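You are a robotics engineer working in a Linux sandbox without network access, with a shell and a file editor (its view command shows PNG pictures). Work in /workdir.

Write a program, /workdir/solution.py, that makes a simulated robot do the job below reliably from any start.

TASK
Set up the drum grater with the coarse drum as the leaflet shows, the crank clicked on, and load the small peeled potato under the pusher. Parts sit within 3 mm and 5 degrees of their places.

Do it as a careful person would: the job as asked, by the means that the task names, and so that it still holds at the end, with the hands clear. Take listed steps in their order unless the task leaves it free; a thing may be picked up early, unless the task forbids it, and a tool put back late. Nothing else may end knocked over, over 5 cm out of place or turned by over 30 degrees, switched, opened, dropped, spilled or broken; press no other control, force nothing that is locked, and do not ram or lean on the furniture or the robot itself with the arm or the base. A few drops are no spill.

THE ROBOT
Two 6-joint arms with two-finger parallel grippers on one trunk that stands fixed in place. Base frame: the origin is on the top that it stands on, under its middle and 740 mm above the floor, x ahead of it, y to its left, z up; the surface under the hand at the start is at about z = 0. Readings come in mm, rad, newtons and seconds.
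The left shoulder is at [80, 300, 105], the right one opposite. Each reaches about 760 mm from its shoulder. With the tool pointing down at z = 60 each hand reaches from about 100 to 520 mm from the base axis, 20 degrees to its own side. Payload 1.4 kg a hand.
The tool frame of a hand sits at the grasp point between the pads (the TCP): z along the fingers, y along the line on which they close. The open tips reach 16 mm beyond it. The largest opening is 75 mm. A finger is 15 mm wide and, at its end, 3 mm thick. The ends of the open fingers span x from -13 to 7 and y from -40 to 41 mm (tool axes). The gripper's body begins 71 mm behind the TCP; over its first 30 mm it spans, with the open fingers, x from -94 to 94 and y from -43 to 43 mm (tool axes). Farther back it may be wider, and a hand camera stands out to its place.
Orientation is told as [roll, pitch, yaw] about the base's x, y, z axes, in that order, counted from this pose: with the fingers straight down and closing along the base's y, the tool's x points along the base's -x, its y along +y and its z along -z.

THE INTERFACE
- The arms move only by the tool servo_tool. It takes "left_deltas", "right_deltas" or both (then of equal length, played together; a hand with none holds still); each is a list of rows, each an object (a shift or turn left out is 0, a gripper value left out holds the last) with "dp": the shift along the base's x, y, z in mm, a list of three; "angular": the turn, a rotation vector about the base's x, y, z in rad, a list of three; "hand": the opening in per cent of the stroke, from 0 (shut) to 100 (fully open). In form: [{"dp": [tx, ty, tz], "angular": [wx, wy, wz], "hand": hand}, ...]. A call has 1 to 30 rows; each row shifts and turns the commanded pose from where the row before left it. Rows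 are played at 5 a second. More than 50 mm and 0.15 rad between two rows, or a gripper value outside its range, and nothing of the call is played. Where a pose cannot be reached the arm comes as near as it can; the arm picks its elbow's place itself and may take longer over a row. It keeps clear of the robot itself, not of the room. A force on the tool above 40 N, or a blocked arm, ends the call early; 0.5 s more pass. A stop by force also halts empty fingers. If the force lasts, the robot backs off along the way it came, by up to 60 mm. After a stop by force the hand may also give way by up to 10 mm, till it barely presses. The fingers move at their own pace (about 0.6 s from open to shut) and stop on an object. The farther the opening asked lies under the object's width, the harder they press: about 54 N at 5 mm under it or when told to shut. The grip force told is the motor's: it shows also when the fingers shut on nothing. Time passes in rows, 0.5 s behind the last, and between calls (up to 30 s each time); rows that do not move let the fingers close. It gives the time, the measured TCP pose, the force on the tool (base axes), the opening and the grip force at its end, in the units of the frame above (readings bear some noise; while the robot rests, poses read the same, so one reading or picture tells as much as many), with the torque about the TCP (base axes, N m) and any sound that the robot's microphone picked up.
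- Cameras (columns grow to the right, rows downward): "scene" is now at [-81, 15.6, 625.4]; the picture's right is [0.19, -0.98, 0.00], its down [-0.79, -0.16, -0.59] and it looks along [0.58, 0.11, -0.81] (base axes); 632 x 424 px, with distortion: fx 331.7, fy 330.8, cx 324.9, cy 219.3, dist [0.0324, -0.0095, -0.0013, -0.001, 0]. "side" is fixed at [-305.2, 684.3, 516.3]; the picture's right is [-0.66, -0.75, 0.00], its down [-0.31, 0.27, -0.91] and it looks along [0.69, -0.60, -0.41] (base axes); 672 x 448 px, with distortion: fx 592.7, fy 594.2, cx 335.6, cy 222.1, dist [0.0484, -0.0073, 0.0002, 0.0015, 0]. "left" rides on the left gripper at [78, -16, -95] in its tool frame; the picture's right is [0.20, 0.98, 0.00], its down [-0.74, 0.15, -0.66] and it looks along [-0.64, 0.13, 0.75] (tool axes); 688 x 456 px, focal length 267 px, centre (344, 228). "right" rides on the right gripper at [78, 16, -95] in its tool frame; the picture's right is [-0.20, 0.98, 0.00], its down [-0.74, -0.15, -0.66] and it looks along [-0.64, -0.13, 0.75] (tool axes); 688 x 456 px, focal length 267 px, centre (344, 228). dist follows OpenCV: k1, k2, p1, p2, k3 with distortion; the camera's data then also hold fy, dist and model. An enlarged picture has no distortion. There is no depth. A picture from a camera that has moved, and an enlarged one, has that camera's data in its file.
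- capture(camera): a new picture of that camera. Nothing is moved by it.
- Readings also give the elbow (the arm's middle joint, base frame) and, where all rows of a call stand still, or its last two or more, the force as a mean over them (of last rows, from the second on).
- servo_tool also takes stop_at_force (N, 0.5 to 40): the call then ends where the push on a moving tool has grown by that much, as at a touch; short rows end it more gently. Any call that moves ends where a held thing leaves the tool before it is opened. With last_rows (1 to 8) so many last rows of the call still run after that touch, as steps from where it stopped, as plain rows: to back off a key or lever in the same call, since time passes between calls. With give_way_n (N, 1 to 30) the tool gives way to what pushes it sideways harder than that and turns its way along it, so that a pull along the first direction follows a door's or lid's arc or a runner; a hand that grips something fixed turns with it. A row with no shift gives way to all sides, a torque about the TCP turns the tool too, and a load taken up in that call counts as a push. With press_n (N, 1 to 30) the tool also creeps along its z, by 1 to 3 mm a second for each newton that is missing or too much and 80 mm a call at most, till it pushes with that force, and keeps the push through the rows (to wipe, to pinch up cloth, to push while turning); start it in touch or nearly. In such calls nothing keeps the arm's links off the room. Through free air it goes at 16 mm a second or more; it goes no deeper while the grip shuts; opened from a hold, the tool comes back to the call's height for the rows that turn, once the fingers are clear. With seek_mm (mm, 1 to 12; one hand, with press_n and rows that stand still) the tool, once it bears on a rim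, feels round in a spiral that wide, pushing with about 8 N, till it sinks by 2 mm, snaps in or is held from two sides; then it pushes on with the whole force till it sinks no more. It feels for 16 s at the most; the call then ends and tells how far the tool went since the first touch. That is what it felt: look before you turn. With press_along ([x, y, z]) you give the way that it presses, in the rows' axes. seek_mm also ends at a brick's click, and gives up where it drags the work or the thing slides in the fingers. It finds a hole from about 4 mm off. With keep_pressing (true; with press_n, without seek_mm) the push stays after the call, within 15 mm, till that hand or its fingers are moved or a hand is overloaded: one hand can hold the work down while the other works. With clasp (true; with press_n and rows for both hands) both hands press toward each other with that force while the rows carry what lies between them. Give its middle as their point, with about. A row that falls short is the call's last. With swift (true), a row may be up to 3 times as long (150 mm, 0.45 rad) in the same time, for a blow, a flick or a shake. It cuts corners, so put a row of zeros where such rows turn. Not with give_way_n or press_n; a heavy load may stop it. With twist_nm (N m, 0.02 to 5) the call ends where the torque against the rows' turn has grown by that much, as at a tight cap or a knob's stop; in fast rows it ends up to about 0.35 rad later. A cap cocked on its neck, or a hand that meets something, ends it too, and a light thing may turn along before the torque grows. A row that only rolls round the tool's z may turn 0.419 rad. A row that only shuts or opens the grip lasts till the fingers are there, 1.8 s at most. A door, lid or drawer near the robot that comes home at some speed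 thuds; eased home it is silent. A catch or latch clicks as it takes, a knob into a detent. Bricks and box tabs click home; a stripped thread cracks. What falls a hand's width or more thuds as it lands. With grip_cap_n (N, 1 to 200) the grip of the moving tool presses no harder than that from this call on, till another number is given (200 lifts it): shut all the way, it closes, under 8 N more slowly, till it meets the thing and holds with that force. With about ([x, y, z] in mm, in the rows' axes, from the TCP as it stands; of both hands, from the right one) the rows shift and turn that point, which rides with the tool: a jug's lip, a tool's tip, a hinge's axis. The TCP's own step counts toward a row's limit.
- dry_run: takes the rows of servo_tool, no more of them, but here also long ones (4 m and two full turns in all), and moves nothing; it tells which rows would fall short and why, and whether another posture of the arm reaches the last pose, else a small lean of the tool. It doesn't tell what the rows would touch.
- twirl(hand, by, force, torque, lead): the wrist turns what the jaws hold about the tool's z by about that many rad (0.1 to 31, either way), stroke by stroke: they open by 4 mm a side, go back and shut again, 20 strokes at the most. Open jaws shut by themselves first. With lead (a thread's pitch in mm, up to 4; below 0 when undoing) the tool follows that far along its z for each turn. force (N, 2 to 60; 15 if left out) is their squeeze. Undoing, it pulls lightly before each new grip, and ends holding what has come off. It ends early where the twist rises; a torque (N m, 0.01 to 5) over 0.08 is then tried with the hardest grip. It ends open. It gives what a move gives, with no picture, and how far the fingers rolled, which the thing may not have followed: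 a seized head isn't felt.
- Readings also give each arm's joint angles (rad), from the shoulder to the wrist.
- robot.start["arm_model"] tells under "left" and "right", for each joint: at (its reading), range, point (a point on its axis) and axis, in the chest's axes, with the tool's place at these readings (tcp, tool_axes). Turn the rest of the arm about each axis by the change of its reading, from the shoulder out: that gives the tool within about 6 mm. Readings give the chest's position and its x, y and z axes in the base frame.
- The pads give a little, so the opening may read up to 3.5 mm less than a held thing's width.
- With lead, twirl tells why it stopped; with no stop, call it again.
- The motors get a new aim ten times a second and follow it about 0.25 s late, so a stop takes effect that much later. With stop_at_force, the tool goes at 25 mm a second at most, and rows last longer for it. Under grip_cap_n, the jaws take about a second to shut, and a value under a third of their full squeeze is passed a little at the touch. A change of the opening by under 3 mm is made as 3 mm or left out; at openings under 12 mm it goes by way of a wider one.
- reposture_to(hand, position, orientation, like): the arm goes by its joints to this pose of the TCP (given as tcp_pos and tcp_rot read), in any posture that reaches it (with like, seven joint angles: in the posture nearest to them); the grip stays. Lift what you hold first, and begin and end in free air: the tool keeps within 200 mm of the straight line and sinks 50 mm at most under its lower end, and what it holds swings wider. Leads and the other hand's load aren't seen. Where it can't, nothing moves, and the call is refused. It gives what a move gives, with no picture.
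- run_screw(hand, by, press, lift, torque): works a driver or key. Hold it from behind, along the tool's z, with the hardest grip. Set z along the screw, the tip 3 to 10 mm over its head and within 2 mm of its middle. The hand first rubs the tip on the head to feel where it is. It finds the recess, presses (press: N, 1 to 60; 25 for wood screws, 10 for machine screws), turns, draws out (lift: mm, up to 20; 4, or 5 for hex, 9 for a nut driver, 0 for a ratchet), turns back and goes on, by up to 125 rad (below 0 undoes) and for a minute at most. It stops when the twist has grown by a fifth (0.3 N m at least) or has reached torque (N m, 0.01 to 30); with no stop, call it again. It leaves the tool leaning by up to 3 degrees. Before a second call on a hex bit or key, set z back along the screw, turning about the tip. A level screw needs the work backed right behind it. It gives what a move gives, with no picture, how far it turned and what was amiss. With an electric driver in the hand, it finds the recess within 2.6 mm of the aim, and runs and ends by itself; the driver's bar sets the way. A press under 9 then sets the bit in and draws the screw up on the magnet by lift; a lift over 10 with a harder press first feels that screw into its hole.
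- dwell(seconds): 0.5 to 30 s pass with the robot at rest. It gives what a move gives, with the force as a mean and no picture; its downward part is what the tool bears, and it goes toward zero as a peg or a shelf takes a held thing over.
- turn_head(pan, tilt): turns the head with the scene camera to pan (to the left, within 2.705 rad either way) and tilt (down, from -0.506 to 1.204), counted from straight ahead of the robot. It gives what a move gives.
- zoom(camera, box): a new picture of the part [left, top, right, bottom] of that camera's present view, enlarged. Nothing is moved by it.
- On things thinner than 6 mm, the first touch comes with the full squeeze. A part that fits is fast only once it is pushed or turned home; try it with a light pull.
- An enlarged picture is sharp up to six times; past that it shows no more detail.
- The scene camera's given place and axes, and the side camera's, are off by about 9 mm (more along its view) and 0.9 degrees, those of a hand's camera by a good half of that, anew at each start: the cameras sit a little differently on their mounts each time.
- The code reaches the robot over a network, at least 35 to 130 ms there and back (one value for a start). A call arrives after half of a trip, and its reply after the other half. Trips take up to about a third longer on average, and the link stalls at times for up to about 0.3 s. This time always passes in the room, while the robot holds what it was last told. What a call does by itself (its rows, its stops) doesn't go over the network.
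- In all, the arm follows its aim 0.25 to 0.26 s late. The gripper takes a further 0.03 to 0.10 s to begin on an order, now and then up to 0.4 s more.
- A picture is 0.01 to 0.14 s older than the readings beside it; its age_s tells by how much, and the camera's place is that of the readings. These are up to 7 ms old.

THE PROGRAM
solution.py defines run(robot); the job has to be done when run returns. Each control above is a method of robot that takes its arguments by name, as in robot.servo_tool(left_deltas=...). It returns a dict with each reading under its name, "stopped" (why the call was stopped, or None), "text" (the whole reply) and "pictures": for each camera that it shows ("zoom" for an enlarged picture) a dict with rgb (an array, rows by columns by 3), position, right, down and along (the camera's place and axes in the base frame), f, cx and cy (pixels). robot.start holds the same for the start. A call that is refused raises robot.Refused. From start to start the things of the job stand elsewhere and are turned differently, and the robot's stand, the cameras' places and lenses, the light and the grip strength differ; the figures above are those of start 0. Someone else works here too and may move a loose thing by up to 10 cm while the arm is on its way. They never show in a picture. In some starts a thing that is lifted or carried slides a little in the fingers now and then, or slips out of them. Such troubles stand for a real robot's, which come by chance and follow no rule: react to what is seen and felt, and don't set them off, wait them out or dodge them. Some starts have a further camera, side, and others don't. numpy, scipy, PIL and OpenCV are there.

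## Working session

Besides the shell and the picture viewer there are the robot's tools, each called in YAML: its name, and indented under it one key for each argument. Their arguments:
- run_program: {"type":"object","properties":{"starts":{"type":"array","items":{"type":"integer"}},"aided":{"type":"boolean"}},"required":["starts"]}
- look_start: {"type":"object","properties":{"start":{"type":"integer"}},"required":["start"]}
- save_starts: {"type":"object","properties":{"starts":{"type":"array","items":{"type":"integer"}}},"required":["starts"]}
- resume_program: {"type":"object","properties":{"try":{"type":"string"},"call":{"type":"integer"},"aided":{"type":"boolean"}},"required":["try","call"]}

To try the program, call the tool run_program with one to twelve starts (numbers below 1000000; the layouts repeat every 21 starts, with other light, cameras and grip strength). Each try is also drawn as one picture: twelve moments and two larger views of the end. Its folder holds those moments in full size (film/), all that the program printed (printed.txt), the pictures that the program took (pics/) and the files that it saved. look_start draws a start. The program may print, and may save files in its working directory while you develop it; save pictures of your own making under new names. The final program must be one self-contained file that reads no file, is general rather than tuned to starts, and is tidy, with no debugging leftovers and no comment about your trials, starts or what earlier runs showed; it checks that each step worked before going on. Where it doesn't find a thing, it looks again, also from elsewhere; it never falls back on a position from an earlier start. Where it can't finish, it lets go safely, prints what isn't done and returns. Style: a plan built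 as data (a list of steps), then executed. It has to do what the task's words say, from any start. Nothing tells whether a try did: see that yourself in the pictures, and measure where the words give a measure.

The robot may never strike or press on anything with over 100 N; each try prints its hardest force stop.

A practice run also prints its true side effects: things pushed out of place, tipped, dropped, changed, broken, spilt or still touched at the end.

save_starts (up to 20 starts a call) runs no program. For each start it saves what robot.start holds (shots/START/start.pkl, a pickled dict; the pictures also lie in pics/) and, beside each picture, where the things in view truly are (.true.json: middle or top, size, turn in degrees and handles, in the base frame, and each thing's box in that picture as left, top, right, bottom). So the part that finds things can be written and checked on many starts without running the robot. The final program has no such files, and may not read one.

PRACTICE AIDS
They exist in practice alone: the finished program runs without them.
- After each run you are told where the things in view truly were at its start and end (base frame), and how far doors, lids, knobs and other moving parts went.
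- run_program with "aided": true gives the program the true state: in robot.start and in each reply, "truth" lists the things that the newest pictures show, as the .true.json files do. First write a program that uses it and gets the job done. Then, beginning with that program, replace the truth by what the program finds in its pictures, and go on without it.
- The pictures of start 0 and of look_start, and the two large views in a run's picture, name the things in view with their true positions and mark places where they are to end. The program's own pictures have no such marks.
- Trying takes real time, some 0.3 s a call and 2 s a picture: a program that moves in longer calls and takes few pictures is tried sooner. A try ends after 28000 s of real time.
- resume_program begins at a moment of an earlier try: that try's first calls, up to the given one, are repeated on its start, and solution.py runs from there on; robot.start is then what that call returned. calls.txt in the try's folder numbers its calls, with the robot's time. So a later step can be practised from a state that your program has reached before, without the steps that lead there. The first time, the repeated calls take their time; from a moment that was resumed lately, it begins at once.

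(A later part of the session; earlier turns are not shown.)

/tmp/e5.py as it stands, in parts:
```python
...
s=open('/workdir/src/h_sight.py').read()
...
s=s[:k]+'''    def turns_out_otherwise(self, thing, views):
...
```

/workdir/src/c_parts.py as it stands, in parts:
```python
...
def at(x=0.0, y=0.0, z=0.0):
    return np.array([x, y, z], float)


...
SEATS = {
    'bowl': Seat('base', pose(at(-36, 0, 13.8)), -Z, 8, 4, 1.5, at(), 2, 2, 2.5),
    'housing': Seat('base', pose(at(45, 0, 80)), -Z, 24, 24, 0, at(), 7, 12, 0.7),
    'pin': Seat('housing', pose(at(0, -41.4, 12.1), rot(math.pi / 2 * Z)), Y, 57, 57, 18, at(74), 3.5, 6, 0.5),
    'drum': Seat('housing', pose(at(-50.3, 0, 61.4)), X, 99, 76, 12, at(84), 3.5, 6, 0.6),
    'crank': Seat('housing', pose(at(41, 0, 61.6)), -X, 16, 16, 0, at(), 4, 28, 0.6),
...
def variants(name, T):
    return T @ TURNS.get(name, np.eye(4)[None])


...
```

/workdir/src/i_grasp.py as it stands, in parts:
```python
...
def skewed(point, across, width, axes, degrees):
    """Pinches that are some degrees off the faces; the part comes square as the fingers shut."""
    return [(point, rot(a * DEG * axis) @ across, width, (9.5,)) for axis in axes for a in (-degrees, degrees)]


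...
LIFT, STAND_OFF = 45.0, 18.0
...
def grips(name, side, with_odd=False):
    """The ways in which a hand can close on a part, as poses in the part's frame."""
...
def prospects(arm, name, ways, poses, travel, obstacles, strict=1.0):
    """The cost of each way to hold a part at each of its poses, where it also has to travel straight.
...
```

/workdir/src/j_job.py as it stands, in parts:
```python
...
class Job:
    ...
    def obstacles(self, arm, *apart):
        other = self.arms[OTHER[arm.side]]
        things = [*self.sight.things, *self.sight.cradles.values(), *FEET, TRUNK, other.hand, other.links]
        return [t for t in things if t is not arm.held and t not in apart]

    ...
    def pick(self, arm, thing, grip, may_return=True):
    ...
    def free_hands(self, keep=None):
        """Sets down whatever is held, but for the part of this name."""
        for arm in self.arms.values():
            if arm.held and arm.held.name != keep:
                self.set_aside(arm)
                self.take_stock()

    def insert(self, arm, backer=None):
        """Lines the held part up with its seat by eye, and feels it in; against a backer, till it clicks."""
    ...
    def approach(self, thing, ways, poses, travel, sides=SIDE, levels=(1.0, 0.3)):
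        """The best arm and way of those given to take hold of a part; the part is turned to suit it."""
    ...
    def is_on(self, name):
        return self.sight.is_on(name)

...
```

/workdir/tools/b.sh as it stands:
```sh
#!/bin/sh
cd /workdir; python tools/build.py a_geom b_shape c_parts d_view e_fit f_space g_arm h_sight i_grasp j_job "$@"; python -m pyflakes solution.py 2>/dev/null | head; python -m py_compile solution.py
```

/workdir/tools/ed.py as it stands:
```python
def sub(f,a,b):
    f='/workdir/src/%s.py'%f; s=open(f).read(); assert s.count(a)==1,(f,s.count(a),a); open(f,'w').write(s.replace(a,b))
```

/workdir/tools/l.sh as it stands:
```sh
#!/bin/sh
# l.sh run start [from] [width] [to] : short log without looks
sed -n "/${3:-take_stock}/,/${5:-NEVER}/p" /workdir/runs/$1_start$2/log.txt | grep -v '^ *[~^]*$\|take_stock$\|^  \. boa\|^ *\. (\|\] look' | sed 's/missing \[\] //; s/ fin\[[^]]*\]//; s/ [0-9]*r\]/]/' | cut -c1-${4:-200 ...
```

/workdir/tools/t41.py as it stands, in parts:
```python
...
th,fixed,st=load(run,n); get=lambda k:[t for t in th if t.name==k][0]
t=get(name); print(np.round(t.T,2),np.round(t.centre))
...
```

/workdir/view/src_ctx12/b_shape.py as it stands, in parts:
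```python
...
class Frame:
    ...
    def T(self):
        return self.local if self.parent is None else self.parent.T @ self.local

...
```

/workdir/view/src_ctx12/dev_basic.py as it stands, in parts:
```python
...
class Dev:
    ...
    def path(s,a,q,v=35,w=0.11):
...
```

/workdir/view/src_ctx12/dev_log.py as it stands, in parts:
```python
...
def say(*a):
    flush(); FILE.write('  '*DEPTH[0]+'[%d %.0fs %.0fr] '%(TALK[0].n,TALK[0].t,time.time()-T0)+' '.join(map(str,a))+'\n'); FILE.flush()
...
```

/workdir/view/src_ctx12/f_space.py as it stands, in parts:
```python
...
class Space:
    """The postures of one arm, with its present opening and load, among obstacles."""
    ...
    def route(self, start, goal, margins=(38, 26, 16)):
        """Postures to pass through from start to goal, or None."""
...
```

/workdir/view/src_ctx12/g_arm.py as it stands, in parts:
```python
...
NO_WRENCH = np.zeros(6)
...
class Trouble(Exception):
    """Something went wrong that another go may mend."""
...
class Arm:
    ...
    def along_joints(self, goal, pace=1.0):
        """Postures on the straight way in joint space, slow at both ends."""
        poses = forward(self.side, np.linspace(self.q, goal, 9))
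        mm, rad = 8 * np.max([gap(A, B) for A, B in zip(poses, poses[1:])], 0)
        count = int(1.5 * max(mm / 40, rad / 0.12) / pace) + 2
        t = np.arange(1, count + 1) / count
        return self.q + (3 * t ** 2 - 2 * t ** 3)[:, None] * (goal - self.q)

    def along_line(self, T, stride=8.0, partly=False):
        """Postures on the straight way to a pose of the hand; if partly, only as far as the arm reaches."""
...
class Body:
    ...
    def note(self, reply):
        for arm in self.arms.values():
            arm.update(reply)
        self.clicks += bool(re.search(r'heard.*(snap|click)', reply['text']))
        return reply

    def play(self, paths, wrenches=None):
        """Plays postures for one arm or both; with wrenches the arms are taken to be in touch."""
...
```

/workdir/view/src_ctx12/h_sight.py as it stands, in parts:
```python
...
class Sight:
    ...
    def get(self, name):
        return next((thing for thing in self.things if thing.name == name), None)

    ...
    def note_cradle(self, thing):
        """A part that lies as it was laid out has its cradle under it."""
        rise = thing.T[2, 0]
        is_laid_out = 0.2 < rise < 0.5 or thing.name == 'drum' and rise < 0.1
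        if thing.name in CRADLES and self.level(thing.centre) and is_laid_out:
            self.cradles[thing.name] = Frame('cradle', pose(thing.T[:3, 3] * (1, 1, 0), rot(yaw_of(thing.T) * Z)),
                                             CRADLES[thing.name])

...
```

```bash
cd /workdir; cat > /tmp/e2.py <<'EOF'
import sys; sys.path.insert(0,'tools')
from ed import sub
sub('j_job','''        ways = functools.partial(grips, thing.name, with_odd=True)
        arm, grip = self.approach(thing, ways, variants(thing.name, thing.T), LIFT * Z, levels=[0.3])
        self.pick(arm, thing, grip, may_return=False)
''','''        blocker = self.blocker(thing)
        self.take_anyhow(blocker or thing)
        if blocker:
            self.free_hands()

    def take_anyhow(self, thing):
        self.sight.note_cradle(thing)
        ways = functools.partial(grips, thing.name, with_odd=True)
        arm, grip = self.approach(thing, ways, variants(thing.name, thing.T), LIFT * Z, levels=[0.3])
        self.pick(arm, thing, grip, may_return=False)

    def blocker(self, thing):
        """The loose part of the grater that has to go aside before a hand gets at a thing, if there is one."""
        def is_free(part, *apart):
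            return any(np.isfinite(prospects(arm, part.name, grips(part.name, side, with_odd=True),
                                             variants(part.name, part.T), LIFT * Z,
                                             self.obstacles(arm, part, *apart), 0.3)).any()
                       for side, arm in self.arms.items())

        def distance(part):
            return np.linalg.norm(part.centre - thing.centre)

        near = [t for t in self.sight.things
                if t.name in SEATS and t is not thing and not t.parent and distance(t) < 220]
        if is_free(thing) or not is_free(thing, *near):
            return None
        return next((t for t in sorted(near, key=lambda t: (not is_free(thing, t), distance(t))) if is_free(t)), None)
''')
sub('i_grasp',"""    + [pinch for x in (-30, 28) for pinch in skewed(at(x, 0, 62), Y, 66, [X, Z], 15)],
""","""    + [pinch for x in (-30, 28) for pinch in skewed(at(x, 0, 62), Y, 66, [X, Z], 15)]
    + [(at(z=z), across, width, (5, 9.5)) for z, across, width in ((12, X, 50), (12, Y, 48), (112, X, 58), (145, X, 58))],
""")
EOF
python /tmp/e2.py; cd tools; OMP_NUM_THREADS=1 python t41.py 038_start67 35 housing | cut -c1-170 | sed -n '6,9p;21,28p'; cat ../src/dev_log.py; cat ../src/dev_run.py
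```

```text
left 978 reach 105
   pt[ 0.  0. 12.] w50 z[ 0.2 -0.8 -0.6] y[ 1.   0.2 -0. ] x[-0.2  0.6 -0.8] room 0.37 15base 23boar 23boar 21base 45tabl 29base
   pt[ 0.  0. 12.] w50 z[ 0.2 -0.8 -0.6] y[ 1.   0.2 -0. ] x[-0.2  0.6 -0.8] room 0.36 11base 19boar 19boar 21base 45tabl 29base
   pt[ 0.  0. 12.] w50 z[ 0.2 -0.8 -0.5] y[ 1.   0.2 -0. ] x[-0.1  0.5 -0.9] room 0.72 -1base 23boar 23boar 14base 45tabl 29base
right 978 reach 75
   pt[ 0.  0. 12.] w50 z[-0. -0. -1.] y[-1.  -0.2  0. ] x[ 0.2 -1.   0. ] room 0.13 45tabl 25boar 25boar 45tabl 45tabl 45tabl
   pt[ 0.  0. 12.] w50 z[ 0.  -0.2 -1. ] y[-1.  -0.2  0. ] x[ 0.2 -1.   0.2] room 0.09 45tabl 25boar 24boar 45tabl 45tabl 45tabl
   pt[ 0.  0. 12.] w50 z[-0.   0.2 -1. ] y[-1.  -0.2  0. ] x[ 0.2 -1.  -0.2] room 0.13 44push 25boar 24boar 45tabl 45tabl 45tabl
   pt[ 0.  0. 12.] w50 z[ 0.1 -0.3 -0.9] y[-1.  -0.2  0. ] x[ 0.2 -0.9  0.4] room 0.03 34base 26boar 24boar 40base 45tabl 45tabl
   pt[ 0.  0. 12.] w50 z[ 0.1 -0.3 -0.9] y[ 1.   0.2 -0. ] x[-0.2  0.9 -0.4] room 0.05 45tabl 24boar 24boar 45tabl 45tabl 45tabl
   pt[ 0.  0. 12.] w50 z[-0.1  0.3 -0.9] y[-1.  -0.2  0. ] x[ 0.2 -0.9 -0.3] room 0.11 22push 24boar 24boar 45tabl 45tabl 45tabl
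   pt[ 0.  0. 12.] w50 z[-0. -0. -1.] y[-1.  -0.2  0. ] x[ 0.2 -1.   0. ] room 0.13 45tabl 21boar 21boar 45tabl 45tabl 45tabl
import time, traceback, pickle
class Talk:
    def __init__(s,robot): s.r=robot; s.start=robot.start; s.Refused=robot.Refused; s.n=0; s.truth={t['name']:t for t in robot.start.get('truth',[])}; s.t=0
    def __getattr__(s,name):
        def f(**k):
            r=getattr(s.r,name)(**k); s.n+=1; s.t=r.get('time_s',s.t)
            odd=[l for l in r['text'].split('\n') if l and not l.startswith(('time_s','left_','right_','chest','head pan','truth')) and 'joints allow' not in l]
            if odd and name not in('capture','zoom'): LOG.append('<<%d %s>>'%(s.n,' | '.join(odd)[:300]))
            for t in r.get('truth',[]): s.truth[t['name']]=t
            return r
        return f
FILE=open('log.txt','w'); T0=time.time(); TALK=[None]; DEPTH=[0]; COUNT=[0]; LAST=[None]; SEEK=[None]
def flush():
    if LOG: FILE.write('  '*DEPTH[0]+'. '+' '.join(map(str,LOG))+'\n'); LOG.clear(); FILE.flush()
def say(*a):
    flush(); FILE.write('  '*DEPTH[0]+'[%d %.0fs %.0fr] '%(TALK[0].n,TALK[0].t,time.time()-T0)+' '.join(map(str,a))+'\n'); FILE.flush()
def brief(x):
    if isinstance(x,Arm): return x.side
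    if isinstance(x,Frame): return x.name
    if isinstance(x,Grip): return 'grip(%s w%d back%d)'%(np.round(x.point),x.width,x.back)
    if isinstance(x,(str,int,float)): return str(x)
    return ''
def traced(cls,name):
    f=getattr(cls,name)
    def g(self,*a,**k):
        say(name,*map(brief,a)); DEPTH[0]+=1
        try: return f(self,*a,**k)
        except Trouble as e:
            if not hasattr(e,'told'): say('TROUBLE',e)
            e.told=1; raise
        except Exception as e:
            if not hasattr(e,'told'): say('CRASH',traceback.format_exc())
            e.told=1; raise
        finally: flush(); DEPTH[0]-=1
    setattr(cls,name,g)
for n in 'take_stock look_about pick put_down set_aside withdraw hand_over peek insert bear_on push set_base fit push_home let_go slide_on_crank click_crank hang_crank'.split():
    if hasattr(Job,n): traced(Job,n)
def draw(view,things,scenery,tag):
    im=np.clip(view.rgb,0,255).astype(np.uint8)[...,::-1].copy()
    for t,ok in things:
        for p in Trace(view,t,scenery,260).pixels: cv2.circle(im,tuple(np.rint(p*16).astype(int).tolist()),10,(255,0,255) if ok else (0,255,255),-1,cv2.LINE_AA,4)
    cv2.imwrite('v%03d_%s.jpg'%(COUNT[0],tag),im,[cv2.IMWRITE_JPEG_QUALITY,88])
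_match=match
def match(slacks,scenery,views,things,around):
    frames=list(slacks[0])
    allf=list(dict.fromkeys([g for f in [*frames,*scenery,*(v.camera for v in views)] for g in f.lineage()])); ix=allf.index
    def sh(f):
        if f.shape is None: return None
        if isinstance(f.shape,Balls): return ('balls',f.shape.centres,f.shape.radii)
        if f.name.endswith('hand'): return ('hand',f.name.split()[0],round(2*np.abs(f.shape.solids[5].corners[:,1]).min()))
        return ('shape',[k for k,v in SHAPES.items() if v is f.shape][0])
    pickle.dump(dict(frames=[(f.name,f.local,f.slack,ix(f.parent) if f.parent else None,sh(f)) for f in allf],free=[{ix(f):S for f,S in c.items()} for c in slacks],scenery=list(map(ix,scenery)),
        things=list(map(ix,things)),around=list(map(ix,around)),truth=dict(TALK[0].truth),
        views=[(ix(v.camera),v.f,v.middle+0.5,v.white,cv2.imencode('.jpg',v.rgb,[cv2.IMWRITE_JPEG_QUALITY,97,cv2.IMWRITE_JPEG_SAMPLING_FACTOR,cv2.IMWRITE_JPEG_SAMPLING_FACTOR_444])[1]) for v in views]),open('look%03d.pkl'%COUNT[0],'wb'))
    r=_match(slacks,scenery,views,things,around); LAST[0]=r[0]; return r
def dump(self):
    pickle.dump(dict(call=TALK[0].n,things=[(t.name,t.T,t.parent and t.parent.name) for t in self.things],arms={a.side:(a.q,a.opening,a.camera.T,a.offset) for a in self.arms},head=self.head.T,head_slack=self.head.slack,cradles={k:v.T for k,v in self.cradles.items()}),open('state%03d.pkl'%COUNT[0],'wb'))
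_look=Sight.look
def look(self,things,cameras,around=(),wide=False):
    COUNT[0]+=1; before={f:f.T for f in [*things,*cameras]}
    views=[]; cu=self.close_up
    def close_up(c,t):
        v=cu(c,t)
        if v: views.append(v)
        return v
    self.close_up=close_up
    err=None
    try: _look(self,things,cameras,around,wide)
    except Trouble as e: err=e
    finally: del self.close_up
    fit=LAST[0]
    out=[]
    for v in views:
        draw(v,[(t,(v,t) in fit.pairs) for t in [*things,*around]],self.scenery(),v.camera.name)
        out.append(v.camera.name[0]+':'+','.join('%s%d'%(t.name[:3],100*s) for (w,t),s in fit.support.items() if w is v))
    c=cameras[-1]
    moved=['%s %.1f/%.1f'%(t.name[:3],np.linalg.norm(apply(inv(before[c])@before[t],t.shape.centre)-apply(inv(c.T)@t.T,t.shape.centre)),gap(inv(before[c])@before[t],inv(c.T)@t.T)[1]/DEG) for t in things[:2]]
    say('look',COUNT[0],*out,'|',*moved)
    dump(self)
    if err: raise err
    return fit
Sight.look=look
_survey=Sight.survey
def survey(self):
    r=_survey(self); COUNT[0]+=1; draw(self.view,[(t,1) for t in self.things],self.scenery(),'survey'); dump(self)
    say('survey',COUNT[0],'missing',self.missing(),*['%s%s'%(t.name[:3],('<%.1f %.1f>'%miss(t)) if on_seat(t) else str(np.round(t.centre).astype(int).tolist()).replace(' ','')) for t in self.things if t.name not in FLAT[:2]])
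    return r
Sight.survey=survey
_pan=Sight.panorama
def panorama(self,camera,size):
    v=_pan(self,camera,size); SEEK[0]=v if camera is not self.head else None
    return v
Sight.panorama=panorama
_seek=Sight.seek
def seek(self,camera):
    COUNT[0]+=1; _seek(self,camera); draw(SEEK[0],[(t,1) for t in self.things],self.scenery(),'seek'); dump(self); say('seek',COUNT[0],camera.name,'missing',self.missing())
Sight.seek=seek
def restore(job,path):
    st=pickle.load(open(path,'rb')); S=job.sight
    S.view=S.panorama(S.head,3); S.head.local=st['head']; S.head.slack=st.get('head_slack',slack(1.5,0.15))
    S.things=[Frame(n,T,SHAPES[n]) for n,T,p in st['things']]
    for t,(n,T,p) in zip(S.things,st['things']):
        if p: t.attach(S[p],T)
        loosen(t,level_slack(1,0.5) if n in FLAT else slack(1,1))
    for n,T in st.get('cradles',{}).items(): S.cradles[n]=Frame('cradle',T,CRADLES[n])
    job.__dict__.update(st.get('job',{}))
_run=run
def run(robot):
    TALK[0]=robot=Talk(robot)
    try: _run(robot)
    except Exception:
        say(traceback.format_exc()); print(traceback.format_exc()[-600:])
    import resource; say('end','MB',resource.getrusage(0).ru_maxrss//1024,'cpu',round(time.process_time()))
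```

```bash
cd /workdir; for r in runs/03[358]_start*; do echo $r $(stat -c '%y' $r/state001.pkl | cut -c12-19) $(stat -c '%y' $r/log.txt | cut -c12-19) $(tail -1 $r/log.txt) $(ls $r/pics | wc -l); done; df -h /workdir | tail -1
```

```text
runs/033_start41 10:01:27 10:40:26 [1285 1773s 2418r] end MB 632 cpu 367 1172
runs/033_start55 10:02:02 10:38:10 [1188 1626s 2242r] end MB 603 cpu 297 926
runs/033_start56 10:01:46 10:37:03 [1168 1603s 2206r] end MB 621 cpu 302 964
runs/033_start58 10:01:52 10:30:04 [893 1170s 1787r] end MB 588 cpu 246 688
runs/033_start59 10:01:49 10:35:26 [1039 1374s 2111r] end MB 610 cpu 270 762
runs/035_start61 14:37:45 15:07:46 [937 1346s 1878r] end MB 596 cpu 282 682
runs/035_start63 14:37:37 15:07:50 [990 1285s 1889r] end MB 608 cpu 289 776
runs/035_start64 14:37:55 15:08:52 [1091 1351s 1945r] end MB 601 cpu 272 840
runs/035_start65 14:38:00 15:11:00 [1069 1303s 2043r] end MB 587 cpu 262 808
runs/038_start67 16:39:12 16:52:40 [342 349s 894r] end MB 577 cpu 300 404
runs/038_start68 16:39:23 17:25:41 [1516 1813s 2877r] end MB 615 cpu 324 1038
runs/038_start69 16:39:33 17:13:56 [1020 1390s 2156r] end MB 616 cpu 315 768
runs/038_start70 16:39:16 17:08:39 [941 1259s 1853r] end MB 599 cpu 263 694
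/dev/vda        252G   12G   70G  15% /
```

```bash
cd /workdir; cat > src/dev_d3.py <<'EOF'
# practice harness: the whole job, but each part is let go on its way once or twice
TRUE={'crank':'grater crank','pusher':'potato pusher','pin':'locking pin','drum':'coarse grating drum','housing':'grater housing','bowl':'small steel bowl','potato':'small peeled potato'}
DROPS={'bowl':1,'housing':2,'pin':1,'drum':1,'crank':2,'potato':1,'pusher':2}; RNG=[None]; DROPPED=[None]
def rng():
    if RNG[0] is None: s=TALK[0].start; RNG[0]=np.random.default_rng(int(abs(s['left_tcp_pos'][0]*1000+s['right_tcp_pos'][2]*10)))
    return RNG[0]
def let_slip(job,arm,P):
    thing=arm.held; DROPS[thing.name]-=1; DROPPED[0]=thing.name
    rows=[dict(r) for r in arm.rows(P,NO_WRENCH)]
    rows[max(0,len(rows)-2)]['hand']=min(100,(arm.opening+25)/0.75)
    for i in range(0,len(rows),30): job.body.note(job.body.robot.servo_tool(**{arm.side+'_deltas':rows[i:i+30]}))
    job.body.note(job.body.robot.servo_tool(**{arm.side+'_deltas':[{'hand':min(100,(arm.opening+30)/0.75)},{},{},{}]}))
    say('DROPPED',thing.name,np.round(thing.centre))
    raise Trouble('dropped')
_leave=Job.leave
def leave(self,arm):
    if arm.held and DROPS.get(arm.held.name) and self.exits.get(arm) and rng().random()<0.25:
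        let_slip(self,arm,arm.along_line(self.exits.pop(arm)[0],5,True))
    _leave(self,arm)
Job.leave=leave
_travel=Job.travel
def travel(self,arm,q):
    if arm.held and DROPS.get(arm.held.name):
        path=Space(arm,self.obstacles(arm)).route(arm.q,q) or [arm.q]; left=int(rng().integers(4,22))
        for k,posture in enumerate(path):
            P=arm.along_joints(posture)
            if len(P)<=left and k<len(path)-1: self.body.play({arm:P}); left-=len(P); continue
            let_slip(self,arm,P[:min(left+2,int(0.8*len(P))+1)])
    _travel(self,arm,q)
Job.travel=travel
_stock=Job.take_stock
def take_stock(self):
    _stock(self); name=DROPPED[0]
    if name and not self.is_on(name):
        t=TALK[0].truth.get(TRUE[name],{}); th=self.sight.get(name)
        say('TRUTH',name,t.get('centre'),t.get('tilt'),'seen',th and np.round(th.centre),'up',th and np.round(th.T[2,:3],2),th and round(th.support,2))
Job.take_stock=take_stock
print=lambda *a:None
EOF
tools/b.sh dev_log k_plan dev_d3 dev_run
```

```text
(no output)
```

run_program:
  starts: [1008,1009,1010,1012,1014]
  aided: true

```text
start 1008: the program ran to its end; ended at 2799 s after 2042 calls; force stops 0; side effects: dg housing was dropped, not set down; dg pusher was dropped, not set down; dg bowl was dropped, not set down; picture: runs/039_start1008/film.png
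truly, at the start (base frame, mm): drum grater base middle [289.0, 38.0, 52.0], turned 10.0 degrees; small steel bowl middle [406.0, 346.0, 35.0], turned -90.0 degrees; grater housing middle [433.0, -146.0, 88.0], turned -128.0 degrees; locking pin middle [282.0, -155.0, 31.0], turned -79.0 degrees; coarse grating drum middle [303.0, 216.0, 41.0], turned 91.0 degrees; small peeled potato middle [190.0, 336.0, 20.0], turned 83.0 degrees; potato pusher middle [398.0, -300.0, 47.0], turned -83.0 degrees; grater crank middle [315.0, -275.0, 21.0], turned 7.0 degrees; fine grating drum middle [408.0, 216.0, 41.0], turned 91.0 degrees; drum board middle [358.0, 274.0, 12.0], turned -90.0 degrees; housing board middle [361.0, -211.0, 13.0], turned -83.0 degrees; drum grater leaflet middle [602.0, 294.0, 133.0], turned -93.0 degrees; sev press leaflet middle [607.0, -173.0, 133.0], turned -90.0 degrees; orange napkin middle [324.0, 519.0, 17.0], its own corners [[425.0, 587.0, 1.0], [378.0, 512.0, 1.0], [258.0, 430.0, 1.0], [213.0, 533.0, 1.0]], 28% lying open
truly, at the end (base frame, mm): drum grater base middle [274.0, 36.0, 52.0], turned -92.0 degrees; small steel bowl middle [276.0, 71.0, 38.0], turned -63.0 degrees; grater housing middle [273.0, -8.0, 158.0], turned -91.0 degrees; locking pin middle [268.0, -8.0, 91.0], turned 88.0 degrees; coarse grating drum middle [273.0, -12.0, 141.0], turned 179.0 degrees; small peeled potato middle [270.0, -5.0, 188.0], turned -105.0 degrees; potato pusher middle [272.0, -10.0, 246.0], turned 89.0 degrees; grater crank middle [271.0, -77.0, 116.0], turned -160.0 degrees; orange napkin middle [324.0, 519.0, 17.0], its own corners [[425.0, 587.0, 1.0], [378.0, 512.0, 1.0], [258.0, 430.0, 1.0], [213.0, 533.0, 1.0]], 28% lying open

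start 1009: the program ran to its end; ended at 803 s after 469 calls; force stops 0; side effects: none; picture: runs/039_start1009/film.png
truly, at the start (base frame, mm): drum grater base middle [211.0, -136.0, 52.0], turned -21.0 degrees; small steel bowl middle [356.0, 196.0, 35.0], turned -90.0 degrees; grater housing middle [376.0, -324.0, 88.0], turned -78.0 degrees; locking pin middle [231.0, -310.0, 31.0], turned -88.0 degrees; coarse grating drum middle [253.0, 66.0, 41.0], turned 90.0 degrees; small peeled potato middle [173.0, 69.0, 23.0], turned -172.0 degrees; potato pusher middle [354.0, -474.0, 47.0], turned -118.0 degrees; grater crank middle [244.0, -433.0, 21.0], turned -2.0 degrees; orange napkin middle [274.0, 369.0, 17.0], its own corners [[375.0, 437.0, 1.0], [328.0, 362.0, 1.0], [208.0, 280.0, 1.0], [163.0, 383.0, 1.0]], 28% lying open; drum grater leaflet middle [549.0, 140.0, 133.0], turned -89.0 degrees; drum board middle [308.0, 124.0, 12.0], turned -90.0 degrees; fine grating drum middle [358.0, 66.0, 41.0], turned 90.0 degrees; housing board middle [300.0, -376.0, 13.0], turned -92.0 degrees
truly, at the end (base frame, mm): drum grater base middle [289.0, -124.0, 52.0], turned -90.0 degrees; small steel bowl middle [291.0, -88.0, 38.0], turned -114.0 degrees; grater housing middle [180.0, -636.0, 41.0], turned 68.0 degrees; locking pin middle [231.0, -309.0, 31.0], turned -87.0 degrees; coarse grating drum middle [254.0, 67.0, 41.0], turned 90.0 degrees; small peeled potato middle [148.0, 69.0, 23.0], turned -166.0 degrees; potato pusher middle [354.0, -474.0, 47.0], turned -118.0 degrees; grater crank middle [245.0, -429.0, 21.0], turned -3.0 degrees; orange napkin middle [274.0, 369.0, 17.0], its own corners [[375.0, 437.0, 1.0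], [328.0, 362.0, 1.0], [208.0, 280.0, 1.0], [163.0, 383.0, 1.0]], 28% lying open; housing board middle [300.0, -376.0, 13.0], turned -92.0 degrees

start 1010: the program ran to its end; ended at 1715 s after 1191 calls; force stops 0; side effects: dg housing was dropped, not set down; dg bowl was dropped, not set down; picture: runs/039_start1010/film.png
truly, at the start (base frame, mm): drum grater base middle [216.0, 25.0, 52.0], turned 21.0 degrees; small steel bowl middle [306.0, 346.0, 35.0], turned -90.0 degrees; grater housing middle [341.0, -181.0, 88.0], turned -57.0 degrees; locking pin middle [187.0, -165.0, 31.0], turned -87.0 degrees; coarse grating drum middle [203.0, 216.0, 41.0], turned 90.0 degrees; small peeled potato middle [196.0, 344.0, 31.0], turned -70.0 degrees; potato pusher middle [341.0, -385.0, 42.0], turned 131.0 degrees; grater crank middle [204.0, -288.0, 21.0], turned 0.0 degrees; drum grater leaflet middle [521.0, 268.0, 133.0], turned -91.0 degrees; fine grating drum middle [308.0, 216.0, 41.0], turned 90.0 degrees; sev press leaflet middle [507.0, -173.0, 133.0], turned -90.0 degrees; drum board middle [258.0, 274.0, 12.0], turned -90.0 degrees; housing board middle [258.0, -230.0, 13.0], turned -90.0 degrees; orange napkin middle [224.0, 519.0, 17.0], its own corners [[325.0, 587.0, 1.0], [278.0, 512.0, 1.0], [158.0, 430.0, 1.0], [113.0, 533.0, 1.0]], 28% lying open
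truly, at the end (base frame, mm): drum grater base middle [280.0, 19.0, 52.0], turned -89.0 degrees; small steel bowl middle [280.0, 54.0, 38.0], turned -72.0 degrees; grater housing middle [281.0, -26.0, 158.0], turned -89.0 degrees; locking pin middle [276.0, -27.0, 91.0], turned -90.0 degrees; coarse grating drum middle [281.0, -30.0, 141.0], turned 1.0 degrees; small peeled potato middle [196.0, 344.0, 31.0], turned -70.0 degrees; potato pusher middle [341.0, -385.0, 42.0], turned 131.0 degrees; grater crank middle [216.0, -364.0, 18.0], turned 1.0 degrees; orange napkin middle [222.0, 519.0, 14.0], its own corners [[330.0, 604.0, 2.0], [283.0, 505.0, 2.0], [158.0, 430.0, 1.0], [113.0, 533.0, 1.0]], 29% lying open; drum board middle [258.0, 274.0, 12.0], turned -90.0 degrees

start 1012: the program ran to its end; ended at 1961 s after 1438 calls; force stops 0; side effects: dg housing was dropped, not set down; dg drum was dropped, not set down; dg pusher was dropped, not set down; picture: runs/039_start1012/film.png
truly, at the start (base frame, mm): drum grater base middle [367.0, 35.0, 52.0], turned -25.0 degrees; small steel bowl middle [389.0, 344.0, 35.0], turned -89.0 degrees; grater housing middle [418.0, -161.0, 88.0], turned 37.0 degrees; locking pin middle [286.0, -154.0, 31.0], turned -85.0 degrees; coarse grating drum middle [288.0, 213.0, 41.0], turned 91.0 degrees; small peeled potato middle [279.0, 340.0, 31.0], turned -69.0 degrees; potato pusher middle [414.0, -313.0, 47.0], turned 120.0 degrees; grater crank middle [306.0, -276.0, 21.0], turned 1.0 degrees; fine grating drum middle [393.0, 214.0, 41.0], turned 91.0 degrees; drum board middle [342.0, 271.0, 12.0], turned -89.0 degrees; housing board middle [359.0, -216.0, 13.0], turned -89.0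 degrees; drum grater leaflet middle [613.0, 292.0, 133.0], turned -90.0 degrees; sev press leaflet middle [607.0, -173.0, 133.0], turned -90.0 degrees; orange napkin middle [324.0, 519.0, 17.0], its own corners [[425.0, 587.0, 1.0], [378.0, 512.0, 1.0], [258.0, 431.0, 1.0], [213.0, 533.0, 1.0]], 28% lying open
truly, at the end (base frame, mm): drum grater base middle [330.0, 29.0, 52.0], turned -90.0 degrees; small steel bowl middle [331.0, 66.0, 38.0], turned -108.0 degrees; grater housing middle [330.0, -15.0, 158.0], turned -88.0 degrees; locking pin middle [324.0, -15.0, 91.0], turned 90.0 degrees; coarse grating drum middle [330.0, -18.0, 141.0], turned -178.0 degrees; small peeled potato middle [333.0, -15.0, 188.0], turned -74.0 degrees; potato pusher middle [329.0, -17.0, 246.0], turned 92.0 degrees; grater crank middle [333.0, -84.0, 115.0], turned -11.0 degrees; orange napkin middle [324.0, 519.0, 17.0], its own corners [[425.0, 587.0, 1.0], [378.0, 512.0, 1.0], [258.0, 431.0, 1.0], [213.0, 533.0, 1.0]], 28% lying open

start 1014: the program ran to its end; ended at 418 s after 264 calls; force stops 0; side effects: none; picture: runs/039_start1014/film.png
truly, at the start (base frame, mm): drum grater base middle [280.0, -124.0, 52.0], turned -87.0 degrees; small steel bowl middle [356.0, 196.0, 35.0], turned -90.0 degrees; grater housing middle [414.0, -216.0, 31.0], turned 15.0 degrees; locking pin middle [232.0, -330.0, 31.0], turned -88.0 degrees; coarse grating drum middle [253.0, 66.0, 41.0], turned 90.0 degrees; small peeled potato middle [163.0, 200.0, 21.0], turned 114.0 degrees; potato pusher middle [388.0, -474.0, 47.0], turned 162.0 degrees; grater crank middle [247.0, -453.0, 21.0], turned -1.0 degrees; orange napkin middle [274.0, 369.0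, 17.0], its own corners [[375.0, 437.0, 1.0], [328.0, 362.0, 1.0], [208.0, 280.0, 1.0], [163.0, 383.0, 1.0]], 28% lying open; sev press leaflet middle [584.0, -326.0, 133.0], turned -90.0 degrees; housing board middle [302.0, -396.0, 13.0], turned -91.0 degrees; drum grater leaflet middle [558.0, 183.0, 133.0], turned -87.0 degrees; drum board middle [308.0, 124.0, 12.0], turned -90.0 degrees; fine grating drum middle [358.0, 66.0, 41.0], turned 90.0 degrees
truly, at the end (base frame, mm): drum grater base middle [280.0, -124.0, 52.0], turned -87.0 degrees; small steel bowl middle [433.0, 71.0, 33.0], turned -72.0 degrees; grater housing middle [414.0, -216.0, 31.0], turned 15.0 degrees; locking pin middle [232.0, -330.0, 31.0], turned -88.0 degrees; coarse grating drum middle [253.0, 66.0, 41.0], turned 90.0 degrees; small peeled potato middle [163.0, 200.0, 21.0], turned 114.0 degrees; potato pusher middle [388.0, -474.0, 47.0], turned 162.0 degrees; grater crank middle [247.0, -453.0, 21.0], turned -1.0 degrees; orange napkin middle [274.0, 369.0, 17.0], its own corners [[375.0, 437.0, 1.0], [328.0, 362.0, 1.0], [208.0, 280.0, 1.0], [163.0, 383.0, 1.0]], 28% lying open; housing board middle [302.0, -396.0, 13.0], turned -91.0 degrees
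```

```bash
cd /workdir/tools; for s in 1009 1014; do echo == $s; ./l.sh 039 $s | cut -c1-220 | grep -v "^ *\. off" | awk '/DROPPED/{n=NR} {a[NR]=$0} END{for(i=n;i<n+26&&i<=NR;i++)print a[i]}'; done; echo == 1010; ./l.sh 039 1010 | cut -c1-220 | grep -v "^ *\. off" | awk '/DROPPED crank/{f=1} f' | head -70
```

```text
== 1009
  [214 277s] DROPPED housing [ 206. -496.  257.]
  [214 277s] TROUBLE dropped
  [214 277s] withdraw right
    . opening 0.0
  [228 284s] survey 28 bas[290,-124,52] dru[254,67,39] pus[353,-474,47] cra[245,-429,21] pin[229,-306,37] bow<0.0 1.2> pot[149,69,22] hou[83,568,36]
[228 284s] TRUTH housing [180.0, -636.0, 41.0] 90 seen [ 83. 568.  36.] up [ 0.31  0.95 -0.  ] 0.36
[228 284s] fit housing
  . [ 4. inf inf inf] [ 3.9  4.8 21.8  inf]
  [228 284s] pick left housing grip([  0.   0. 125.] w58 back66)
    [233 320s] TROUBLE the housing is not where it was
  [248 328s] survey 30 bas[290,-124,52] dru[254,67,39] pus[353,-474,47] cra[245,-429,21] pin[229,-306,37] bow<0.0 1.2> pot[149,69,22] hou[451,-147,81]
[248 328s] TRUTH housing [180.0, -636.0, 41.0] 90 seen [ 451. -147.   81.] up [-0.12  0.04  0.99] 0.35
[248 328s] fit housing
  . [ 1.3  2.1 15.1  inf]
  [248 328s] pick right housing grip([  0.   0. 140.] w58 back58)
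    [254 358s] TROUBLE the housing is not where it was
  [269 371s] survey 32 missing ['housing'] dru[254,67,39] pus[353,-474,47] cra[245,-429,21] pin[229,-306,37] bow<0.0 1.2> pot[149,69,22] bas[290,-124,52]
  [283 398s] survey 33 dru[254,67,39] pus[353,-474,47] cra[245,-429,21] pin[229,-306,37] bow<0.0 1.2> pot[149,69,22] bas[290,-124,52] hou[163,570,37]
[287 426s] TRUTH housing [180.0, -636.0, 41.0] 90 seen [163. 570.  37.] up [-0.18 -0.98 -0.01] 0.4
[287 426s] fit housing
  . [ 3.4  4.  23.3  inf]
  [287 426s] pick left housing grip([  0.   0. 125.] w58 back73)
    [291 444s] TROUBLE the housing is not where it was
  [306 451s] survey 35 dru[254,67,39] pus[353,-474,47] cra[245,-429,21] pin[229,-306,37] bow<0.0 1.1> pot[149,69,22] bas[290,-124,52] hou[80,566,39]
[306 451s] TRUTH housing [180.0, -636.0, 41.0] 90 seen [ 80. 566.  39.] up [-0.21 -0.98  0.02] 0.45
[306 451s] fit housing
== 1014
    [55 78s] DROPPED bowl [374.  14. 159.]
    [55 78s] TROUBLE dropped
  [55 78s] withdraw left
    . opening 0.0
  [70 92s] survey 7 bas[280,-125,52] hou[413,-216,32] dru[254,68,38] pus[387,-474,47] pot[163,200,22] cra[247,-453,21] pin[232,-330,32] bow[423,-410,42]
[70 92s] TRUTH bowl [433.0, 71.0, 33.0] 16 seen [ 423. -410.   42.] up [-0.51  0.53  0.68] 0.67
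[70 92s] fit bowl
  . [inf inf 1.4 1.4] [inf inf 1.4 1.4] [inf inf 1.4 1.4]
  [70 92s] pick right bowl grip([48.  0. 40.] w5 back57)
    [93 132s] TROUBLE the bowl is not where it was
  [108 146s] survey 12 bas[280,-125,52] hou[413,-216,32] dru[254,68,38] pus[387,-474,47] pot[163,200,22] cra[247,-453,21] pin[232,-330,32] bow[299,-233,46]
[108 146s] TRUTH bowl [433.0, 71.0, 33.0] 16 seen [ 299. -233.   46.] up [ 0.29 -0.87  0.4 ] 0.61
[108 146s] fit bowl
  . [1.4 1.4 1.4 1.4]
  [108 146s] pick right bowl grip([48.  0. 36.] w2 back62)
    [113 171s] TROUBLE the bowl is not where it was
  [128 182s] survey 14 bas[280,-125,52] hou[413,-216,32] dru[254,68,38] pus[387,-474,47] pot[163,200,22] cra[247,-453,21] pin[232,-330,32] bow[298,-233,45]
[128 182s] TRUTH bowl [433.0, 71.0, 33.0] 16 seen [ 298. -233.   45.] up [ 0.33 -0.86  0.39] 0.64
[128 182s] fit bowl
  . [1.8 1.8 1.4 1.4]
  [128 182s] pick right bowl grip([48.  0. 36.] w2 back52)
    [133 208s] TROUBLE the bowl is not where it was
  [149 220s] survey 16 bas[280,-125,52] hou[413,-216,32] dru[254,68,38] pus[387,-474,47] pot[163,200,22] cra[247,-453,21] pin[232,-330,32] bow[298,-233,45]
[149 220s] TRUTH bowl [433.0, 71.0, 33.0] 16 seen [ 298. -233.   45.] up [ 0.37 -0.84  0.39] 0.62
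[149 220s] fit bowl
  . [1.9 1.9 1.4 1.4]
== 1010
    [1023 1420s] DROPPED crank [ 282. -273.  114.]
    [1023 1420s] TROUBLE dropped
  [1023 1420s] withdraw right
    . opening 0.0
  [1046 1451s] survey 122 bas[281,19,52] pus[340,-385,42] pot[195,343,32] bow<0.0 0.7> hou<-1.2 0.5> pin<1.4 3.0> dru<0.1 0.3> cra[201,-377,12]
[1046 1451s] TRUTH crank [200.0, -374.0, 16.0] 90 seen [ 201. -377.   12.] up [-0.01 -0.99  0.16] 0.68
[1046 1451s] slide_on_crank crank
  . [inf inf inf inf] [inf inf inf inf] [inf inf inf inf]
  [1046 1451s] pick right crank grip([ 37.   0. -52.] w37 back48)
    . opening 38.5
  . seat 5.7
  [1069 1495s] bear_on drum 
  [1092 1525s] push left drum 2
    . 10.8~0.0/0/3 4.6~1.9/0/6 4.0~1.5/0/7
  [1095 1529s] insert right left
    [1097 1535s] DROPPED crank [ 213. -418.   99.]
    [1097 1535s] TROUBLE dropped
  [1097 1535s] withdraw right
    . opening 0.0
  [1121 1564s] survey 130 bas[281,19,52] pus[340,-385,42] pot[195,343,32] bow<0.0 0.7> hou<-1.3 0.5> pin<1.3 3.0> dru<0.1 0.4> cra[220,-369,9]
[1121 1564s] TRUTH crank [216.0, -364.0, 18.0] 104 seen [ 220. -369.    9.] up [-0.22  0.97  0.02] 0.71
[1121 1564s] slide_on_crank crank
  . [inf inf inf inf] [inf inf inf inf] [inf inf inf inf]
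  [1121 1564s] TROUBLE no hand gets at the crank
  [1131 1564s] survey 131 bas[281,19,52] pus[340,-385,42] pot[195,343,32] bow<0.0 0.9> hou<-1.5 0.7> pin<1.4 3.0> dru<0.1 0.3> cra[220,-369,8]
[1131 1564s] TRUTH crank [216.0, -364.0, 18.0] 104 seen [ 220. -369.    8.] up [-0.22  0.97  0.02] 0.71
[1131 1564s] slide_on_crank crank
  . [inf inf inf inf] [inf inf inf inf] [inf inf inf inf]
  [1131 1564s] TROUBLE no hand gets at the crank
  [1141 1564s] survey 132 bas[281,19,52] pus[340,-385,42] pot[195,343,32] bow<0.0 0.9> hou<-1.5 0.7> pin<1.4 3.0> dru<0.1 0.4> cra[220,-369,8]
[1141 1564s] TRUTH crank [216.0, -364.0, 18.0] 104 seen [ 220. -369.    8.] up [-0.22  0.97  0.02] 0.72
[1141 1564s] slide_on_crank crank
  . [inf inf inf inf] [inf inf inf inf] [inf inf inf inf]
  [1141 1564s] TROUBLE no hand gets at the crank
  [1151 1564s] survey 133 bas[281,19,52] pus[340,-385,42] pot[195,343,32] bow<0.0 0.9> hou<-1.6 0.7> pin<1.4 2.9> dru<0.1 0.2> cra[220,-369,8]
[1151 1564s] TRUTH crank [216.0, -364.0, 18.0] 104 seen [ 220. -369.    8.] up [-0.22  0.97  0.02] 0.71
[1151 1564s] slide_on_crank crank
  . [inf inf inf inf] [inf inf inf inf] [inf inf inf inf]
  [1151 1564s] TROUBLE no hand gets at the crank
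  [1161 1564s] survey 134 bas[281,19,52] pus[340,-385,42] pot[195,343,32] bow<0.0 0.9> hou<-1.6 0.7> pin<1.4 2.9> dru<0.1 0.5> cra[220,-369,8]
[1161 1564s] TRUTH crank [216.0, -364.0, 18.0] 104 seen [ 220. -369.    8.] up [-0.22  0.97  0.02] 0.7
[1161 1564s] slide_on_crank crank
  . [inf inf inf inf] [inf inf inf inf] [inf inf inf inf]
  [1161 1564s] TROUBLE no hand gets at the crank
  [1171 1564s] survey 135 bas[281,19,52] pus[340,-385,42] pot[195,343,32] bow<0.0 0.9> hou<-1.5 0.7> pin<1.4 3.0> dru<0.1 0.5> cra[220,-369,9]
[1171 1564s] TRUTH crank [216.0, -364.0, 18.0] 104 seen [ 220. -369.    9.] up [-0.23  0.97  0.02] 0.71
[1171 1564s] slide_on_crank crank
  . [inf inf inf inf] [inf inf inf inf] [inf inf inf inf]
  [1171 1564s] TROUBLE no hand gets at the crank
  [1181 1564s] survey 136 bas[281,19,52] pus[340,-385,42] pot[195,343,32] bow<0.0 0.9> hou<-1.5 0.7> pin<1.4 2.9> dru<0.1 0.4> cra[220,-369,8]
[1181 1564s] TRUTH crank [216.0, -364.0, 18.0] 104 seen [ 220. -369.    8.] up [-0.22  0.97  0.02] 0.71
[1181 1564s] slide_on_crank crank
  . [inf inf inf inf] [inf inf inf inf] [inf inf inf inf]
  [1181 1564s] TROUBLE no hand gets at the crank
  [1191 1564s] survey 137 bas[281,19,52] pus[340,-385,42] pot[195,343,32] bow<0.0 0.8> hou<-1.5 0.7> pin<1.4 3.0> dru<0.1 0.3> cra[220,-369,9]
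[1191 1564s] TRUTH crank [216.0, -364.0, 18.0] 104 seen [ 220. -369.    9.] up [-0.22  0.97  0.02] 0.71
[1191 1564s] end MB 591 cpu 448
```

```bash
cd /workdir; python - <<'EOF'
import cv2,numpy as np
a=cv2.imread('runs/039_start1009/v028_survey.jpg'); b=cv2.imread('runs/039_start1009/v033_survey.jpg'); c=cv2.imread('runs/039_start1014/v007_survey.jpg'); d=cv2.imread('runs/039_start1010/v130_survey.jpg')
print(a.shape)
f=lambda im:cv2.resize(im[250:1150],None,fx=0.5,fy=0.5,interpolation=cv2.INTER_AREA)
cv2.imwrite('view/a.jpg',np.vstack([np.hstack([f(a),f(b)]),np.hstack([f(c),f(d)])]))
EOF
```

```text
(1272, 1896, 3)
```

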